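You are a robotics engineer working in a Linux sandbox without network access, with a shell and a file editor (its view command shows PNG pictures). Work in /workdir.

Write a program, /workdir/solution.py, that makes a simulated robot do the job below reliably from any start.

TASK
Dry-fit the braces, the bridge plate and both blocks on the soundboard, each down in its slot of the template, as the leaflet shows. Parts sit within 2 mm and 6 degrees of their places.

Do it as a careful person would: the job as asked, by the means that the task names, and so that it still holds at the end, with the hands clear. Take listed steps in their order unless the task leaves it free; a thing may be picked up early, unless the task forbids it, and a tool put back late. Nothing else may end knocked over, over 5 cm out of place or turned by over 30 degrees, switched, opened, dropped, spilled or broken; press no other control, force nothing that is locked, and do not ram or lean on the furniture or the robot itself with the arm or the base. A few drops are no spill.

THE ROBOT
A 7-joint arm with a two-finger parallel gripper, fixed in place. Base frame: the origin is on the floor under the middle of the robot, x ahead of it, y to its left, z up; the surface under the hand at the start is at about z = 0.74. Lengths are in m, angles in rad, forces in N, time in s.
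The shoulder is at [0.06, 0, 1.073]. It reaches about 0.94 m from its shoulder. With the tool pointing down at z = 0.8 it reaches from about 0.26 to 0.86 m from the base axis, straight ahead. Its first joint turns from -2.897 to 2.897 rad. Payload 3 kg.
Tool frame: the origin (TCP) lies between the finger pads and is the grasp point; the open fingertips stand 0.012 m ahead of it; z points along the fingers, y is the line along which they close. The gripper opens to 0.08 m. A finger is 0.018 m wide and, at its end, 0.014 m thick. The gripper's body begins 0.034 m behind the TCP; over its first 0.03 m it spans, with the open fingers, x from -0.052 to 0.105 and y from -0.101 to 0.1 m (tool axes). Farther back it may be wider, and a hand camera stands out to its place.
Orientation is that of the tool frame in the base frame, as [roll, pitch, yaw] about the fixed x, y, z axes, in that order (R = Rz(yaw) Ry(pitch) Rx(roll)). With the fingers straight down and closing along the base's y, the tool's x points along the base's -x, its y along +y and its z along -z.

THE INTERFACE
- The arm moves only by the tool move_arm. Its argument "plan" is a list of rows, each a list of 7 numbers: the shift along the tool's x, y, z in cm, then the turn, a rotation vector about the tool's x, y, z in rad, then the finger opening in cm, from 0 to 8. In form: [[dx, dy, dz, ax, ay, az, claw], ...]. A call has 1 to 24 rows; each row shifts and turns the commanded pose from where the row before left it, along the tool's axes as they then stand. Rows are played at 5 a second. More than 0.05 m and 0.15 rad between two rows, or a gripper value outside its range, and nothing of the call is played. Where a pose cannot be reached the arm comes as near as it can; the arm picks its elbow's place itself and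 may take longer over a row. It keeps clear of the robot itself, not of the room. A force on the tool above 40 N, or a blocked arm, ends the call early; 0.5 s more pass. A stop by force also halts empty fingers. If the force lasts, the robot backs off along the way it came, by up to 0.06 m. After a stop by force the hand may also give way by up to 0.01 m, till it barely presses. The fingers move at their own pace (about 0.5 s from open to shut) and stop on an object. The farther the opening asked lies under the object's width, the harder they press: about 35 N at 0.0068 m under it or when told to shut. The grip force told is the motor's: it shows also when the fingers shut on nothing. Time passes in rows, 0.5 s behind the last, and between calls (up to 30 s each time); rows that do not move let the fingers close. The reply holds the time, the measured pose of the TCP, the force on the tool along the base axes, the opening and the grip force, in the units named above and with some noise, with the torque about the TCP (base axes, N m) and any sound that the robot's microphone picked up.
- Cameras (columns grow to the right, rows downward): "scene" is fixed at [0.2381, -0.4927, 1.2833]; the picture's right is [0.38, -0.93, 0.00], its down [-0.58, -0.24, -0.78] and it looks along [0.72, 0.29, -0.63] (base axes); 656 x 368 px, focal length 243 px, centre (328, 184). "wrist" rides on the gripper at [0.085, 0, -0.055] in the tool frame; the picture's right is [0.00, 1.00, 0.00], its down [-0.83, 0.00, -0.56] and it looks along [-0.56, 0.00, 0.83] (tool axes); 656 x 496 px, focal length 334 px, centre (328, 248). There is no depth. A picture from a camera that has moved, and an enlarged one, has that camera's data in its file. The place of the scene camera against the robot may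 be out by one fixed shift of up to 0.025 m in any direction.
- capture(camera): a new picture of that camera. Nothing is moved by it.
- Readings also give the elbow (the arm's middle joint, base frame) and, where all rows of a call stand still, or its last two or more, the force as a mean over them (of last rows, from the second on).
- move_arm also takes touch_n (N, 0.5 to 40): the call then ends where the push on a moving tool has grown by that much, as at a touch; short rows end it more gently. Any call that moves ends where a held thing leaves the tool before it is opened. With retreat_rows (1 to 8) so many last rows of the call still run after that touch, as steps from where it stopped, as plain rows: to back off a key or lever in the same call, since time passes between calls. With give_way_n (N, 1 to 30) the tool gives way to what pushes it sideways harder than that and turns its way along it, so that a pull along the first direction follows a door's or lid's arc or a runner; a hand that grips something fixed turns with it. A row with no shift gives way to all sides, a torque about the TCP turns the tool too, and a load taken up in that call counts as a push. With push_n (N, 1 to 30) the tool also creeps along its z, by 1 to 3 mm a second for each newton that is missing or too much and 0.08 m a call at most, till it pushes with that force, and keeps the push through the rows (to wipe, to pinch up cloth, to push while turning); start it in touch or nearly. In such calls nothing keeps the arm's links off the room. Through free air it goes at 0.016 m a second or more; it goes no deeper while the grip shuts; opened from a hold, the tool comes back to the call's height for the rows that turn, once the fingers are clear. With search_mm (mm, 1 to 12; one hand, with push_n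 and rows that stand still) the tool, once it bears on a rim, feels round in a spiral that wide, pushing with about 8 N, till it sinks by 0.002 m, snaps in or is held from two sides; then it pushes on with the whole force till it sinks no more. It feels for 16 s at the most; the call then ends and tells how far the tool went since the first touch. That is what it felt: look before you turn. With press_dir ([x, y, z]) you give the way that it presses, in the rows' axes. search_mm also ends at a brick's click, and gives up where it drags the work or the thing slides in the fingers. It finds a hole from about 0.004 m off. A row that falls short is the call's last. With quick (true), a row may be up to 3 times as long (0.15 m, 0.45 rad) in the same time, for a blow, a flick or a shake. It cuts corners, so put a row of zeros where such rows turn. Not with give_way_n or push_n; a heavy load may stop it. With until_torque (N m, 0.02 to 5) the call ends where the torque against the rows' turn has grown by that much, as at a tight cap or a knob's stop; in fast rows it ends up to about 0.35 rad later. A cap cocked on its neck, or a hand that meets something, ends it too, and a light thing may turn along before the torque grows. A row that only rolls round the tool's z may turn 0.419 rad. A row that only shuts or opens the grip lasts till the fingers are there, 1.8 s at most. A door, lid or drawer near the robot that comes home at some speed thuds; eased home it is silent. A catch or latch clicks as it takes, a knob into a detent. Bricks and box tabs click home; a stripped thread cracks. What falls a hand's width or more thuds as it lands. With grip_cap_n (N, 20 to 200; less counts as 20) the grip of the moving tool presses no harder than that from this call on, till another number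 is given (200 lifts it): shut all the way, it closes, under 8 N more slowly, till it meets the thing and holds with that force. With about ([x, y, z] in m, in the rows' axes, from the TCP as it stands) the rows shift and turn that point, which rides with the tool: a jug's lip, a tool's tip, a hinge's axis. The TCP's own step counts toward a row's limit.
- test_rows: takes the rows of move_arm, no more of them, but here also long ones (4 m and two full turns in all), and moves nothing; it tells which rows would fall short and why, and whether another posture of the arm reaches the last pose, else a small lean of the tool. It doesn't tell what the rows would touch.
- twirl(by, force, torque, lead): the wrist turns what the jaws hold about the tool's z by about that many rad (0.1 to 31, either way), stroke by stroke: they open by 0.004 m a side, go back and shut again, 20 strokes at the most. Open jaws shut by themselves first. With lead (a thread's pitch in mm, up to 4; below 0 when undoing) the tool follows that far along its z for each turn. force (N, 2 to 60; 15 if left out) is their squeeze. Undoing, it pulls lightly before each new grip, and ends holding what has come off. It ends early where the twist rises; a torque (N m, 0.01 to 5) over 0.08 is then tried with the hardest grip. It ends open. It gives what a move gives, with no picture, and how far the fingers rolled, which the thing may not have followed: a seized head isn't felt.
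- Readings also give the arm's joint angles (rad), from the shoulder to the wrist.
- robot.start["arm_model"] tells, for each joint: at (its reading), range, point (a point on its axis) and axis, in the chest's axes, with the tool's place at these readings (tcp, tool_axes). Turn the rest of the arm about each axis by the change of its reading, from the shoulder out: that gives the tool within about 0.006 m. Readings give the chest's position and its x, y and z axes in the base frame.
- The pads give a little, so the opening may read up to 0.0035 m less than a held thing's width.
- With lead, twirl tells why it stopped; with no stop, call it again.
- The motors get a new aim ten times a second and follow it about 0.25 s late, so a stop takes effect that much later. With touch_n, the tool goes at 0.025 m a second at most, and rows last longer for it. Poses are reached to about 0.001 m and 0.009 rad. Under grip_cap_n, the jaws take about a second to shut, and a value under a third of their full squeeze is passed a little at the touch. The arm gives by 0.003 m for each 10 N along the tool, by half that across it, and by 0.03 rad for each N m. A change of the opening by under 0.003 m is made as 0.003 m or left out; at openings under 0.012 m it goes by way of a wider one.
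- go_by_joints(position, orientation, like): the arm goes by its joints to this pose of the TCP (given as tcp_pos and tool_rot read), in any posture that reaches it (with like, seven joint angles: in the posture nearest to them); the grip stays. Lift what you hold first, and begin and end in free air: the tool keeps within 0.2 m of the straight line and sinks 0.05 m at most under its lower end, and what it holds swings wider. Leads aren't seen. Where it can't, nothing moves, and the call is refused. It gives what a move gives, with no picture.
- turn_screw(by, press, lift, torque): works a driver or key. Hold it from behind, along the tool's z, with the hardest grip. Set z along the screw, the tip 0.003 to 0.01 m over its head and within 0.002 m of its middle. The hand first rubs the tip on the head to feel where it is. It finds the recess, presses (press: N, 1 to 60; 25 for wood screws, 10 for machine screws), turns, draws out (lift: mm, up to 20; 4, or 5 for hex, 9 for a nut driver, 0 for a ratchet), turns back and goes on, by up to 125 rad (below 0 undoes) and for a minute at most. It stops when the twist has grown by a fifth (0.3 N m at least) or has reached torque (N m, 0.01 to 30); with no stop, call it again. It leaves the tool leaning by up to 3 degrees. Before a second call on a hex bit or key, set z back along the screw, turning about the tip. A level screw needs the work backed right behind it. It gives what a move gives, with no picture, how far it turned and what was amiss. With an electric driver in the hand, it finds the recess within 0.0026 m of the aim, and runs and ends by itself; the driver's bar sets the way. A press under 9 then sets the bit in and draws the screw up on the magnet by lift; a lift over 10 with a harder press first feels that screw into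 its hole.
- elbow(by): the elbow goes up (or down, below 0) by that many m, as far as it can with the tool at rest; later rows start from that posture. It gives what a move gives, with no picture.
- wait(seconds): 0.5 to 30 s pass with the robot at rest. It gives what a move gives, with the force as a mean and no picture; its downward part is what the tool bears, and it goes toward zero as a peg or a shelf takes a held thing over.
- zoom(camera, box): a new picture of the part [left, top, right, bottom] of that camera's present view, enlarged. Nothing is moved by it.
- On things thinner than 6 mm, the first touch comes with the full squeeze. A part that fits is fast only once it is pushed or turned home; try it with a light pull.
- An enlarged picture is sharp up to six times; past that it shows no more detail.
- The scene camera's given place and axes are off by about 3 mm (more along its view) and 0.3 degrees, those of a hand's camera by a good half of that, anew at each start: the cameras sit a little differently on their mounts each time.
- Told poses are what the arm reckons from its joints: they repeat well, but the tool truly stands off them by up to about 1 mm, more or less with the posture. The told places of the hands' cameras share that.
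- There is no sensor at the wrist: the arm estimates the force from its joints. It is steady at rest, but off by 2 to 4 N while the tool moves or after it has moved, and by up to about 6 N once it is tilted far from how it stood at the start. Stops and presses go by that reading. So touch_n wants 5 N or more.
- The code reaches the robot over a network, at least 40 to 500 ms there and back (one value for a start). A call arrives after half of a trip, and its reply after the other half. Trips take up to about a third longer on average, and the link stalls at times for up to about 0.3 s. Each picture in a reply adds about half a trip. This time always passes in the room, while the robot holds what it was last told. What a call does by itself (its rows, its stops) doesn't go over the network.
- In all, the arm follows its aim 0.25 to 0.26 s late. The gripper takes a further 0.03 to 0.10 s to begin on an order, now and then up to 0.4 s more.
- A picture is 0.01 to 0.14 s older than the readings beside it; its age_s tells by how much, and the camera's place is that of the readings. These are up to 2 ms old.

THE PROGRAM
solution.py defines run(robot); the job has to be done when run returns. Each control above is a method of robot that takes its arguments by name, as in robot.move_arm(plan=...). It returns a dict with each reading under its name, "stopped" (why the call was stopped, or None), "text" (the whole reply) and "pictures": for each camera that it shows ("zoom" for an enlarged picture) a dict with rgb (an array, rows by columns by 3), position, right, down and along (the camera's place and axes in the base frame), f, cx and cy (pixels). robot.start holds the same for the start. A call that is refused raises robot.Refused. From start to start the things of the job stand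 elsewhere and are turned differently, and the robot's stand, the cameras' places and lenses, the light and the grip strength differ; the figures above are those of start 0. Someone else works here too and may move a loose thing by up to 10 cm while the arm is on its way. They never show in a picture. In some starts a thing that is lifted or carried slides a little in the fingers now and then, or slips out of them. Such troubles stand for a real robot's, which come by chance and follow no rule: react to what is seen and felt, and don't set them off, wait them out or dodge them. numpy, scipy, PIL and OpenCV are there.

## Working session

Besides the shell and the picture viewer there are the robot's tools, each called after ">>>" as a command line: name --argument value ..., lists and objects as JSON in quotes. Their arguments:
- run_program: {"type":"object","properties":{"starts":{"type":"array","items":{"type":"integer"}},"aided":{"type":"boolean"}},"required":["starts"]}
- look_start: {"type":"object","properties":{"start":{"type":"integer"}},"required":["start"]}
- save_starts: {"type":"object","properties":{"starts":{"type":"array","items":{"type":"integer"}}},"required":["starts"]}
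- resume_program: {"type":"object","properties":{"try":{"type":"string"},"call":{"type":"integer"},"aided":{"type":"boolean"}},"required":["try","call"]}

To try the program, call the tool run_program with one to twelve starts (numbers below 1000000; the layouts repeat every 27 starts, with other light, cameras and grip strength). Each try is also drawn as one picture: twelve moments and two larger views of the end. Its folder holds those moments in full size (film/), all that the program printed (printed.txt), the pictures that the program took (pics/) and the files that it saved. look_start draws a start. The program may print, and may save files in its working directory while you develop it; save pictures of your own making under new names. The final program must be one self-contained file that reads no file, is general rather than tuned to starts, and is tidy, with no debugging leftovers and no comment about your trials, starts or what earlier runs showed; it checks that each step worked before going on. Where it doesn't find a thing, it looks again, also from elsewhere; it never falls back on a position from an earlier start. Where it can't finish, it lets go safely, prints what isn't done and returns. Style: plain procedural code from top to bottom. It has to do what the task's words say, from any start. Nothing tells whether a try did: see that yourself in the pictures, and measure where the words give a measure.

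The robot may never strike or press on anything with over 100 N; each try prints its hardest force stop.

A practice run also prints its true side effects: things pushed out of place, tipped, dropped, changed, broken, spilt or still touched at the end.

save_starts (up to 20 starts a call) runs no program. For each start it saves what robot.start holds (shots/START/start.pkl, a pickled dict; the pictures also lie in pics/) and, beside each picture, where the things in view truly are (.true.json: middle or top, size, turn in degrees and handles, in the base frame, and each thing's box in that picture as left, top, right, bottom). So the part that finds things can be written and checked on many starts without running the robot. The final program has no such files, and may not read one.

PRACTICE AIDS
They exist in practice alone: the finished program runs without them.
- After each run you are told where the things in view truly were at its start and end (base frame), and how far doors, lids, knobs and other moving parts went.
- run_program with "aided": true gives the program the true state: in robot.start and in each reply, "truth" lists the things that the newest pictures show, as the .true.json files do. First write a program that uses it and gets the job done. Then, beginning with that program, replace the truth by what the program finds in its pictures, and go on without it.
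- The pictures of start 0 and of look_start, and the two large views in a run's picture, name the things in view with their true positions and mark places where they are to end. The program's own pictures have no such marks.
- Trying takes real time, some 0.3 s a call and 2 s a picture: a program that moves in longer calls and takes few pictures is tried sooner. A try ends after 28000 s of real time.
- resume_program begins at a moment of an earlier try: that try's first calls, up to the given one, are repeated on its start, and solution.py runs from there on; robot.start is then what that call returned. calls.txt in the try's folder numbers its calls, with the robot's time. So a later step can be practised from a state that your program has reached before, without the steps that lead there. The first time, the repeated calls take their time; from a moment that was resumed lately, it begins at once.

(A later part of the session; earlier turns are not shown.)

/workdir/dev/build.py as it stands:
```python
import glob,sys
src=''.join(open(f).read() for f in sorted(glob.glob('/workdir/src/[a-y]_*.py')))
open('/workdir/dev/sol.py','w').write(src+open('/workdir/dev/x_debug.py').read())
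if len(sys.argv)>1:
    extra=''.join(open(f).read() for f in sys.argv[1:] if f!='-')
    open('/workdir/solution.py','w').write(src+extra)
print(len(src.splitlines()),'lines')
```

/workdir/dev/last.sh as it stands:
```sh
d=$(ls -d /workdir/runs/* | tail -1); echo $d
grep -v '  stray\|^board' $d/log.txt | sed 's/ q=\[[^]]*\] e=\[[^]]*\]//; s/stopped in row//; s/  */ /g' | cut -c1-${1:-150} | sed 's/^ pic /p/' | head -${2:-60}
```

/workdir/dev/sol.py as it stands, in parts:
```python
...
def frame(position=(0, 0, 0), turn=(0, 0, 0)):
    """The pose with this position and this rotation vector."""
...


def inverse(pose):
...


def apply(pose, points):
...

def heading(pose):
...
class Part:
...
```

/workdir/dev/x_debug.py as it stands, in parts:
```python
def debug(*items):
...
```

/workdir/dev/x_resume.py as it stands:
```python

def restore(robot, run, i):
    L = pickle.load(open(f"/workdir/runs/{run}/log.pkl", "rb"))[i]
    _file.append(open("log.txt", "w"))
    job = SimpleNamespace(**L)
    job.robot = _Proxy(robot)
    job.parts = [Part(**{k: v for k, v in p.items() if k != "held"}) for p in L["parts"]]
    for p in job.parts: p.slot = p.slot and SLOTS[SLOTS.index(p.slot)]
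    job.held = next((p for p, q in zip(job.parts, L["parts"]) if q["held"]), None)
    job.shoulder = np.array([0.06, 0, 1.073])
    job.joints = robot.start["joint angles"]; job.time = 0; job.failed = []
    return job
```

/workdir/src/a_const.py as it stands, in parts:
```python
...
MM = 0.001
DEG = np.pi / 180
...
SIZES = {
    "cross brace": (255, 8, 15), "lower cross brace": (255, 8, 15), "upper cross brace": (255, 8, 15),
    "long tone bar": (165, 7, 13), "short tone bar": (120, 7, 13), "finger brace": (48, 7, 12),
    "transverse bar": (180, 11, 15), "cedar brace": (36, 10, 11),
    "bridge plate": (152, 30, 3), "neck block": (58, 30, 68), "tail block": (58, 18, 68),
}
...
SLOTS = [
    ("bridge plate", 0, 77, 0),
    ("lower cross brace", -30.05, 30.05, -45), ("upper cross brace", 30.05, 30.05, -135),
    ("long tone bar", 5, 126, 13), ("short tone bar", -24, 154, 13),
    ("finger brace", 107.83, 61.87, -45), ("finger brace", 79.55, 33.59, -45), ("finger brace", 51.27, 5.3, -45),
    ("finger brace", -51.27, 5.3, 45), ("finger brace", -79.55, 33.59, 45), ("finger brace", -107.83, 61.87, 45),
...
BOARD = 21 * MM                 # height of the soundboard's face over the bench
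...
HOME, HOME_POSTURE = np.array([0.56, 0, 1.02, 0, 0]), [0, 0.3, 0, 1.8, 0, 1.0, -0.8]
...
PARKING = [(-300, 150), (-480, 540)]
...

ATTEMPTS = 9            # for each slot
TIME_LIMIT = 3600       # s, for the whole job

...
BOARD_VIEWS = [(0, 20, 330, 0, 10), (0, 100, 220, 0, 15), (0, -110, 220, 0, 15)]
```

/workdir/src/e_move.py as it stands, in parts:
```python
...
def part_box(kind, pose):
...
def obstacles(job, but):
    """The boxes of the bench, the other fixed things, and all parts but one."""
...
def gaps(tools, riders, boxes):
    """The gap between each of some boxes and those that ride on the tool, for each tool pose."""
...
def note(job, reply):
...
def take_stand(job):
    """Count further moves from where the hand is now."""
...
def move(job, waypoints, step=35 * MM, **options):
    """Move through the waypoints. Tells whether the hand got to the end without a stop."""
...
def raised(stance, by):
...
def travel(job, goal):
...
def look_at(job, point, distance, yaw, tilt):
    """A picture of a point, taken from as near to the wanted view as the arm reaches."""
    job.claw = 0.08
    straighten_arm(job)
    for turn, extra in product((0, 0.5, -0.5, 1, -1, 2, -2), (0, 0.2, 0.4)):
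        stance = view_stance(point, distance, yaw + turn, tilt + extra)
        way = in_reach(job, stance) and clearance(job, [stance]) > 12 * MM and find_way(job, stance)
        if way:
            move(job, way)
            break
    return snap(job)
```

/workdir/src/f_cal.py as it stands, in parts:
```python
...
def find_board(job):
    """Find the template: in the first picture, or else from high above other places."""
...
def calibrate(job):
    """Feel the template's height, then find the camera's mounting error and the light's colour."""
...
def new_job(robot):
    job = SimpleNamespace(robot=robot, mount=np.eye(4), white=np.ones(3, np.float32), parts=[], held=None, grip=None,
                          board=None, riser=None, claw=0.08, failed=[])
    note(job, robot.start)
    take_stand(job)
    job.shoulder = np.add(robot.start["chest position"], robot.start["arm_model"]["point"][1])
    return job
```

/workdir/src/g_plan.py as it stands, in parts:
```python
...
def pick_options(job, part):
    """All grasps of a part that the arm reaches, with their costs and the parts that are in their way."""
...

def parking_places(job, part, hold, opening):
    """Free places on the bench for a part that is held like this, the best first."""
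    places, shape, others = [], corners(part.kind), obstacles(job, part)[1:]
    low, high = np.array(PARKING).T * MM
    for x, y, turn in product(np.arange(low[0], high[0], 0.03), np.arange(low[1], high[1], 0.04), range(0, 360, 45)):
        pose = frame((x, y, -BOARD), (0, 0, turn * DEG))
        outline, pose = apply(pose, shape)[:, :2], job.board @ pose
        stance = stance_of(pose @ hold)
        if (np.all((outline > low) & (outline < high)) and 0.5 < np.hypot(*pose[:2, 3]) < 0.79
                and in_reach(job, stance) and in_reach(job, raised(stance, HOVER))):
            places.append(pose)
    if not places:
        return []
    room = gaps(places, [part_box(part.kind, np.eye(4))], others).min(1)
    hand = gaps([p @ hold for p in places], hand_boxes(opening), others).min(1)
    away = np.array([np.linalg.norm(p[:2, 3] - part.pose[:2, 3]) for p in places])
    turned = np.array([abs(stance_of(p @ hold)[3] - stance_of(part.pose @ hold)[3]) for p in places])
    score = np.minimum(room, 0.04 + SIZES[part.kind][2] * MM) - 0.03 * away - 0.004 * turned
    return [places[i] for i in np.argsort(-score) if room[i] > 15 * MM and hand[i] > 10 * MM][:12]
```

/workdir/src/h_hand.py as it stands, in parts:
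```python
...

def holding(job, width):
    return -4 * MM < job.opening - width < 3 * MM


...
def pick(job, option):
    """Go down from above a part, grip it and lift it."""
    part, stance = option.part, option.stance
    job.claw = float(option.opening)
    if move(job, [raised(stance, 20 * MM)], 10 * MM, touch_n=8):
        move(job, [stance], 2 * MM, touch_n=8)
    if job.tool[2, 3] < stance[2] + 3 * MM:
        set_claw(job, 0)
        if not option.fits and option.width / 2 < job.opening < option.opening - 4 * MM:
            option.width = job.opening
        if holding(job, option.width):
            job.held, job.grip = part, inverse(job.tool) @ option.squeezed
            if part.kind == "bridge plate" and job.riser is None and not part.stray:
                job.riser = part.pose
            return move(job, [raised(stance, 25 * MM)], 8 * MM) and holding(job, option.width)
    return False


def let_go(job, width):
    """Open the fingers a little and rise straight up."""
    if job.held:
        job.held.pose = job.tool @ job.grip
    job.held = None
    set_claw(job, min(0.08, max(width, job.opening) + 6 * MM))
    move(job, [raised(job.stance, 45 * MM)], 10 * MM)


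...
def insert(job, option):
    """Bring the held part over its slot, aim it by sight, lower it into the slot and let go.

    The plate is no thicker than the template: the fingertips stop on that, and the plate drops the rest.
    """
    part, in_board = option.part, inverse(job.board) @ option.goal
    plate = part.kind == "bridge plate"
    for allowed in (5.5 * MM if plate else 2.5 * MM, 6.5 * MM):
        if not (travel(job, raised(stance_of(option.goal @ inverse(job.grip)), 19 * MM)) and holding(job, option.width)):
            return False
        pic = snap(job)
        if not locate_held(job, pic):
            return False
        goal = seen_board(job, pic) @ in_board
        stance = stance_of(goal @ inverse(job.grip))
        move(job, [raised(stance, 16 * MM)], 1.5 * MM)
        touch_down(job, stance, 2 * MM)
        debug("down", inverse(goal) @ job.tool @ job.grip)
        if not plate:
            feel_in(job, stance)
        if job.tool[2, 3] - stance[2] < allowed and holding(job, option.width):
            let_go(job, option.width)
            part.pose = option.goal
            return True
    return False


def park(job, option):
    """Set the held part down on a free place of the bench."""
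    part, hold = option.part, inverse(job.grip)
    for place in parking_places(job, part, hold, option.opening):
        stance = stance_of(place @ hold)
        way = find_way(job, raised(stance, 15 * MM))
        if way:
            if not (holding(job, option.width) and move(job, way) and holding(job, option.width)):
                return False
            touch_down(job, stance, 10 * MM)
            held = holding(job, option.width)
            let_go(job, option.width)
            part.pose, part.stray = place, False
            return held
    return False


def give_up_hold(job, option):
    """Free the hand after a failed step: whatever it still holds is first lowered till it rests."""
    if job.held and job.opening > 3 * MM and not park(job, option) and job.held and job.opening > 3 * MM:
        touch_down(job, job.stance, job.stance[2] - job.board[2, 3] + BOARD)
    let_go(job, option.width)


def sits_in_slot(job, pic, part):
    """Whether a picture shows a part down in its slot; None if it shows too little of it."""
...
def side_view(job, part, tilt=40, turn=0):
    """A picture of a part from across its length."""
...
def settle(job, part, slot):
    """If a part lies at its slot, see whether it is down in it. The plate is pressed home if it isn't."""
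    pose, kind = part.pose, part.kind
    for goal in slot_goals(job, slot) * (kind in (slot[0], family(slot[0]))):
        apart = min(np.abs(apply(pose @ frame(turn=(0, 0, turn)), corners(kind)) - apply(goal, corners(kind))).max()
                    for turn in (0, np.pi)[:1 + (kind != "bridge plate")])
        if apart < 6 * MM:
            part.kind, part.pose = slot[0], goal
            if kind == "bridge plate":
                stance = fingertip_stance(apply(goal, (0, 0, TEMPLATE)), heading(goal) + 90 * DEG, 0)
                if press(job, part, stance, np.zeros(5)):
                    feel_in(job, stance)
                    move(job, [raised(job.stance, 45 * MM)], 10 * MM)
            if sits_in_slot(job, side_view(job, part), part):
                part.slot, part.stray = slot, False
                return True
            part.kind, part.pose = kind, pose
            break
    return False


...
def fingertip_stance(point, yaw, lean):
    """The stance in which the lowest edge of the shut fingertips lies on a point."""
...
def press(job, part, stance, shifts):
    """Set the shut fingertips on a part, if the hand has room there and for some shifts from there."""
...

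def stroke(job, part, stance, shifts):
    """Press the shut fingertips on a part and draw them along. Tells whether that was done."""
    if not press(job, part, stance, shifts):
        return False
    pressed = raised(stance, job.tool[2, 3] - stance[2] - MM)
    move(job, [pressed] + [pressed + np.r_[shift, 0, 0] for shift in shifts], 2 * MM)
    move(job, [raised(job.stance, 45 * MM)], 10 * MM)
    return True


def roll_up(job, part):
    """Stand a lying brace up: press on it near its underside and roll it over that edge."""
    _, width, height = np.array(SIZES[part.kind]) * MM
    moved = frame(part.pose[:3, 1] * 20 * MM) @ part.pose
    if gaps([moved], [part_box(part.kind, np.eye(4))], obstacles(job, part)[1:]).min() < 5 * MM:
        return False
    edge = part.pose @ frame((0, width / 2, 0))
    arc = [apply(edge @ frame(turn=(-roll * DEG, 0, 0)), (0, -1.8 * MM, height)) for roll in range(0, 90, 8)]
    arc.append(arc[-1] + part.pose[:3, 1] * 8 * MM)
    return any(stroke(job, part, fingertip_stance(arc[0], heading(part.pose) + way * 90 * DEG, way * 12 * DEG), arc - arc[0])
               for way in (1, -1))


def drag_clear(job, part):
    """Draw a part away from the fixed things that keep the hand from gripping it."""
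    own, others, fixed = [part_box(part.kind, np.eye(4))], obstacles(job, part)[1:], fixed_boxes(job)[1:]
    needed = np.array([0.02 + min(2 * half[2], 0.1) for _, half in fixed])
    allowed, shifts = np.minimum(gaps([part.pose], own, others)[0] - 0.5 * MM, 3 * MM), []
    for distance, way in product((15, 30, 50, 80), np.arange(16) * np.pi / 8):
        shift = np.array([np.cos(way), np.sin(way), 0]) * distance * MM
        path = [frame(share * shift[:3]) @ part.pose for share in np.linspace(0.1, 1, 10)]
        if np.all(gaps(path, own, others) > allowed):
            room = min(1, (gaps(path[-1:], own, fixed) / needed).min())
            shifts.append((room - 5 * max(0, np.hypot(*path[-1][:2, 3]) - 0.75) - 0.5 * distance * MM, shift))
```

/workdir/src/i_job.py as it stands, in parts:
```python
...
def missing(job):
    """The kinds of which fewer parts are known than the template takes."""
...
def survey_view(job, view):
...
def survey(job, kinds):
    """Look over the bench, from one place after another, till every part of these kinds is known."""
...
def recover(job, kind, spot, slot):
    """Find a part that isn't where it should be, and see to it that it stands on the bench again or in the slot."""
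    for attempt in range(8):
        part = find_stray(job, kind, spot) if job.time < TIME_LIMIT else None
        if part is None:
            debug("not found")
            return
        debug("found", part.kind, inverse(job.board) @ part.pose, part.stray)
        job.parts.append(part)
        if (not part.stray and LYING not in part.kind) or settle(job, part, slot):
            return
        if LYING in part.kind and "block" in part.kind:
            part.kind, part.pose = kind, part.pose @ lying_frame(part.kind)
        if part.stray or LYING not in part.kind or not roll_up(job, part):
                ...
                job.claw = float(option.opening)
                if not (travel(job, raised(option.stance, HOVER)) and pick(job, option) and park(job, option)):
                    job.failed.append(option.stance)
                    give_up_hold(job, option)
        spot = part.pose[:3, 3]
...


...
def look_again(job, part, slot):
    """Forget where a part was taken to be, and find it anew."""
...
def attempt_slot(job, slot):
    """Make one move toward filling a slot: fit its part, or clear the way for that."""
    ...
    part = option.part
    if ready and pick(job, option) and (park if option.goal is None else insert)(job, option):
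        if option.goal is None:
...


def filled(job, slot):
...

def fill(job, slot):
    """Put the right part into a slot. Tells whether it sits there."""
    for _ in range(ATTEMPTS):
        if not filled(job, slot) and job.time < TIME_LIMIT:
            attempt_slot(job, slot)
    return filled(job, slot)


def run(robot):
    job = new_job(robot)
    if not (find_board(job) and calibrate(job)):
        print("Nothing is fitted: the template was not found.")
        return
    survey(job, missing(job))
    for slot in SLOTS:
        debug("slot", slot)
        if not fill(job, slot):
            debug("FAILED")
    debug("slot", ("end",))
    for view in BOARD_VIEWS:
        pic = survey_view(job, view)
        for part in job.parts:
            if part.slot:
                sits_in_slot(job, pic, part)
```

```bash
cd /workdir; cp -r src src_v3; python3 - <<'EOF'
def sub(p, pairs):
    s=open(p).read()
    for a,b in pairs:
        assert s.count(a)==1,(p,a,s.count(a))
        s=s.replace(a,b)
    open(p,'w').write(s)

p='src/h_hand.py'; s=open(p).read()
i=s.index("def stroke(job")
s=s[:i]+'''def stroke(job, part, stance, shifts):
    """Press the shut fingertips on a part and draw them along. Tells whether that was done."""
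    if not press(job, part, stance, shifts):
        return False
    pressed = raised(stance, job.tool[2, 3] - stance[2] - MM)
    move(job, [pressed] + [pressed + np.r_[shift, 0, 0] for shift in shifts], 4 * MM, touch_n=25)
    move(job, [raised(job.stance, 45 * MM)], 10 * MM)
    return True


def roll_up(job, part):
    """Try to stand a lying brace up: press on it near its underside and roll it over that edge."""
    _, width, height = np.array(SIZES[part.kind]) * MM
    moved = frame(part.pose[:3, 1] * 20 * MM) @ part.pose
    if gaps([moved], [part_box(part.kind, np.eye(4))], obstacles(job, part)[1:]).min() < 5 * MM:
        return False
    point, shifts = apply(part.pose, (0, width / 2 - 0.4 * height, height)), height * ROLL_PATH @ part.pose[:3, :3].T
    return any(stroke(job, part, fingertip_stance(point, heading(part.pose) + way * 90 * DEG, way * 10 * DEG), shifts)
               for way in (1, -1))


def drag_clear(job, part):
    """Draw a part to where the hand can grip it: lengthwise if that will do, since a brace tips over sideways."""
    length, _, height = np.array(SIZES[part.kind]) * MM
    own, others = [part_box(part.kind, np.eye(4))], obstacles(job, part)[1:]
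    allowed = np.minimum(gaps([part.pose], own, others)[0] - 0.5 * MM, 3 * MM)
    distances = np.array([25, 50, 100, 150]) * MM
    for distance, way in [*product(distances, (0, 180)), *product(distances, (90, -90, 45, -45, 135, -135))]:
        shift = apply(frame(turn=(0, 0, heading(part.pose) + way * DEG)), (distance, 0, 0))
        path = [frame(share * shift) @ part.pose for share in np.linspace(0.1, 1, 10)]
        if not (on_free_bench(job, path[-1][:3, 3]) and np.all(gaps(path, own, others) > allowed)):
            continue
        if any(o.blockers in ([], [part]) for o in pick_options(job, Part(part.kind, path[-1]))):
            for lean, x, yaw in product((0, 15, -15), (0, 0.2, -0.2), range(0, 360, 45)):
                stance = fingertip_stance(apply(part.pose, (x * length, 0, height)), yaw * DEG, lean * DEG)
                if stroke(job, part, stance, [shift / 2, shift]):
                    return
'''
open(p,'w').write(s)
sub(p,[
("def holding(job, width):\n    return -4 * MM < job.opening - width < 3 * MM","def holding(job):\n    return -4 * MM < job.opening - job.width < 3 * MM"),
("    job.claw = float(option.opening)\n    if move(job, [raised(stance, 20","    job.claw, job.width = float(option.opening), option.width\n    if move(job, [raised(stance, 20"),
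("            option.width = job.opening\n        if holding(job, option.width):","            job.width = job.opening\n        if holding(job):"),
("8 * MM) and holding(job, option.width)","8 * MM) and holding(job)"),
("def let_go(job, width):","def let_go(job):"),
("max(width, job.opening)","max(job.width, job.opening)"),
("19 * MM)) and holding(job, option.width)):","19 * MM)) and holding(job)):"),
("< allowed and holding(job, option.width):\n            let_go(job, option.width)","< allowed and holding(job):\n            let_go(job)"),
("def park(job, option):","def park(job):"),
("    part, hold = option.part, inverse(job.grip)\n    for place in parking_places(job, part, hold, option.opening):","    part, hold = job.held, inverse(job.grip)\n    for place in parking_places(job, part, hold, job.width + 8 * MM):"),
("if not (holding(job, option.width) and move(job, way) and holding(job, option.width)):","if not (holding(job) and move(job, way) and holding(job)):"),
("            held = holding(job, option.width)\n            let_go(job, option.width)","            held = holding(job)\n            let_go(job)"),
("def give_up_hold(job, option):","def give_up_hold(job):"),
("not park(job, option) and","not park(job) and"),
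("BOARD)\n    let_go(job, option.width)","BOARD)\n    let_go(job)"),
("if press(job, part, stance, np.zeros(5)):","if press(job, part, stance, []):"),
])
sub('src/g_plan.py',[
('''def parking_places(job, part, hold, opening):''','''def on_free_bench(job, points):
    """Whether points lie over the stretch of the bench where parts may be set down."""
    low, high = np.array(PARKING).T * MM
    places = apply(inverse(job.board), points)[..., :2]
    return np.all((places > low) & (places < high))


def parking_places(job, part, hold, opening):'''),
('''        pose = frame((x, y, -BOARD), (0, 0, turn * DEG))
        outline, pose = apply(pose, shape)[:, :2], job.board @ pose
''','''        pose = job.board @ frame((x, y, -BOARD), (0, 0, turn * DEG))
'''),
('''        if (np.all((outline > low) & (outline < high)) and 0.5 < np.hypot(*pose[:2, 3]) < 0.79
''','''        if (0.5 < np.hypot(*pose[:2, 3]) < 0.79 and on_free_bench(job, apply(pose, shape))
'''),
])
sub('src/e_move.py',[("(0, 0.2, 0.4)):","(0, 0.2, 0.4, 0.6)):")])
sub('src/a_const.py',[("\nATTEMPTS = 9","""# The fingertips' way over a lying brace that they roll upright, in its frame and in multiples of its thickness.
ROLL_PATH = np.array([(0, 0.43, -0.14), (0, 0.86, -0.5), (0, 1.3, -0.57), (0, 2.6, -0.57)])

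ATTEMPTS = 9""")])
sub('src/f_cal.py',[("claw=0.08, failed=[])","claw=0.08, width=0, failed=[])")])
p='src/i_job.py'
sub(p,[
("and park(job, option)):\n                    job.failed.append(option.stance)\n                    give_up_hold(job, option)","and park(job)):\n                    job.failed.append(option.stance)\n                    give_up_hold(job)"),
("(park if option.goal is None else insert)(job, option):","(park(job) if option.goal is None else insert(job, option)):"),
("        give_up_hold(job, option)\n    job.failed","        give_up_hold(job)\n    job.failed"),
])
s=open(p).read()
i=s.index("def fill(job")
s=s[:i]+'''def fill(job, slot):
    """Put the right part into a slot. Tells whether it sits there."""
    debug("slot", slot)
    for _ in range(ATTEMPTS):
        if filled(job, slot) or job.time > TIME_LIMIT:
            break
        try:
            attempt_slot(job, slot)
        except (job.robot.Refused, ValueError, cv2.error) as error:
            print(f"A move with the {slot[0]} was broken off: {error}")
            take_stand(job)
            give_up_hold(job)
    return filled(job, slot)


def inspect(job):
    """Look over the whole template, and closely at each part in doubt. Tells whether all sit in their slots."""
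    debug("slot", ("end",))
    pics, all_sit = [survey_view(job, view) for view in BOARD_VIEWS], True
    for part in [p for p in job.parts if p.slot]:
        sits = [sits_in_slot(job, pic, part) for pic in pics]
        for tilt, turn in ((40, 0), (20, np.pi)):
            if not any(sits):
                sits.append(sits_in_slot(job, side_view(job, part, tilt, turn), part))
        if False in sits and not any(sits):
            slot, part.slot, all_sit = part.slot, None, False
            look_again(job, part, slot)
    return all_sit


def run(robot):
    job = new_job(robot)
    if not (find_board(job) and calibrate(job)):
        move(job, [raised(job.stance, 50 * MM)])
        print("Nothing is fitted: the template was not found.")
        return
    survey(job, missing(job))
    for _ in range(3):
        if not all(fill(job, slot) for slot in SLOTS) or inspect(job):
            break
    travel(job, HOME)
    left = [slot[0] for slot in SLOTS if not filled(job, slot)]
    print("Not fitted: " + ", ".join(left) if left else "All parts sit in their slots.")
'''
open(p,'w').write(s)
EOF
sed -i 's/job.joints = robot.start\["joint angles"\]; job.time = 0; job.failed = \[\]/job.joints = robot.start["joint angles"]; job.time = 0; job.failed = []; job.width = job.opening + 0.001 if job.held else 0/' dev/x_resume.py
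cat > dev/x_exp.py <<'EOF'

def run(robot):
    job = restore(robot, "027_start0", 22)
    note(job, robot.start)
    recover(job, "short tone bar", np.array([0.55, 0.475, 0.74]), SLOTS[4])
    debug(fill(job, SLOTS[4]))
EOF
python3 dev/build.py dev/x_debug.py dev/x_resume.py dev/x_exp.py; grep -n "option.width\|, option)" src/*.py
```

```text
1432 lines
src/h_hand.py:15:def pick(job, option):
src/h_hand.py:18:    job.claw, job.width = float(option.opening), option.width
src/h_hand.py:23:        if not option.fits and option.width / 2 < job.opening < option.opening - 4 * MM:
src/h_hand.py:75:def insert(job, option):
src/i_job.py:95:                if not (travel(job, raised(option.stance, HOVER)) and pick(job, option) and park(job)):
src/i_job.py:111:def approach(job, slot, option):
src/i_job.py:167:    option, ready = approach(job, slot, option)
src/i_job.py:169:    if ready and pick(job, option) and (park(job) if option.goal is None else insert(job, option)):
```

>>> resume_program --try "027_start0" --call 118 --aided true

```text
start 0: the program ran to its end; ended at 430 s after 47 calls; force stops 0; side effects: none; picture: runs/046_start0/film.png
truly, at the start (base frame, m): lower cross brace middle [0.686, 0.226, 0.748], turned -2.0 degrees; upper cross brace middle [0.714, 0.257, 0.747], turned 0.0 degrees; transverse bar middle [0.781, 0.196, 0.747], turned 1.0 degrees; long tone bar middle [0.578, 0.323, 0.746], turned 7.0 degrees; short tone bar middle [0.559, 0.387, 0.746], turned -23.0 degrees; finger brace middle [0.581, -0.326, 0.746], turned -5.0 degrees; finger brace middle [0.721, -0.358, 0.746], turned -16.0 degrees; finger brace middle [0.498, -0.336, 0.746], turned -3.0 degrees; finger brace middle [0.624, -0.375, 0.746], turned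 30.0 degrees; finger brace middle [0.624, -0.481, 0.746], turned -17.0 degrees; finger brace middle [0.62, -0.442, 0.746], turned -11.0 degrees; cedar brace middle [0.501, -0.427, 0.745], turned -21.0 degrees; cedar brace middle [0.535, -0.465, 0.745], turned -22.0 degrees; cedar brace middle [0.52, -0.509, 0.745], turned 7.0 degrees; cedar brace middle [0.675, -0.554, 0.745], turned 10.0 degrees; neck block middle [0.823, -0.347, 0.774], turned -93.0 degrees
truly, at the end (base frame, m): lower cross brace middle [0.635, -0.055, 0.768], turned -45.0 degrees; upper cross brace middle [0.696, -0.055, 0.768], turned -135.0 degrees; transverse bar middle [0.781, 0.196, 0.747], turned 1.0 degrees; long tone bar middle [0.67, 0.041, 0.767], turned 13.0 degrees; short tone bar middle [0.64, 0.069, 0.767], turned 13.0 degrees; finger brace middle [0.581, -0.326, 0.746], turned -5.0 degrees; finger brace middle [0.721, -0.358, 0.746], turned -16.0 degrees; finger brace middle [0.498, -0.336, 0.746], turned -3.0 degrees; finger brace middle [0.624, -0.375, 0.746], turned 30.0 degrees; finger brace middle [0.624, -0.481, 0.746], turned -17.0 degrees; finger brace middle [0.62, -0.442, 0.746], turned -11.0 degrees; cedar brace middle [0.501, -0.427, 0.745], turned -21.0 degrees; cedar brace middle [0.535, -0.465, 0.745], turned -22.0 degrees; cedar brace middle [0.52, -0.509, 0.745], turned 7.0 degrees; cedar brace middle [0.675, -0.554, 0.745], turned 10.0 degrees; neck block middle [0.823, -0.347, 0.774], turned -93.0 degrees
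```

```bash
cd /workdir; cat runs/046*/printed.txt; dev/last.sh 130 900 | grep -v '#'
```

```text
/workdir/runs/046_start0
p0
p1
found short tone bar [-114.8 559.7 -20.9 | -0.0 -0.0 151.8] False
slot ('short tone bar', -24, 154, 13)
no plan
p2
p3
found short tone bar [-85.5 547.3 -21.0 | 0.0 -0.0 152.3] False
plan short tone bar [-46.3 0.0 17.0 | 169.1 -0.0 61.6] 18.95 False
p4
plan short tone bar [-0.0 0.0 16.8 | 0.0 180.0 0.0] 0.34 True
p5
p6
held [0.6 -0.4 0.0 | 0.0 -0.0 0.4] 0.64 0.97 [1 1]
down [0.4 -0.2 1.4 | -0.3 0.1 -0.2]
STOP<3: it sank and bears again, or is held from t>
feel [-1.2 0.3 -1.4]
p7
seated short T(shor [0 0] z0/0 t0) [0.5 -0.4 0.0 | -0.0 -0.0 -0.0] 0.63 0.68 1.00
True
```

```bash
cd /workdir; python3 dev/build.py dev/x_debug.py
```

```text
1432 lines
```

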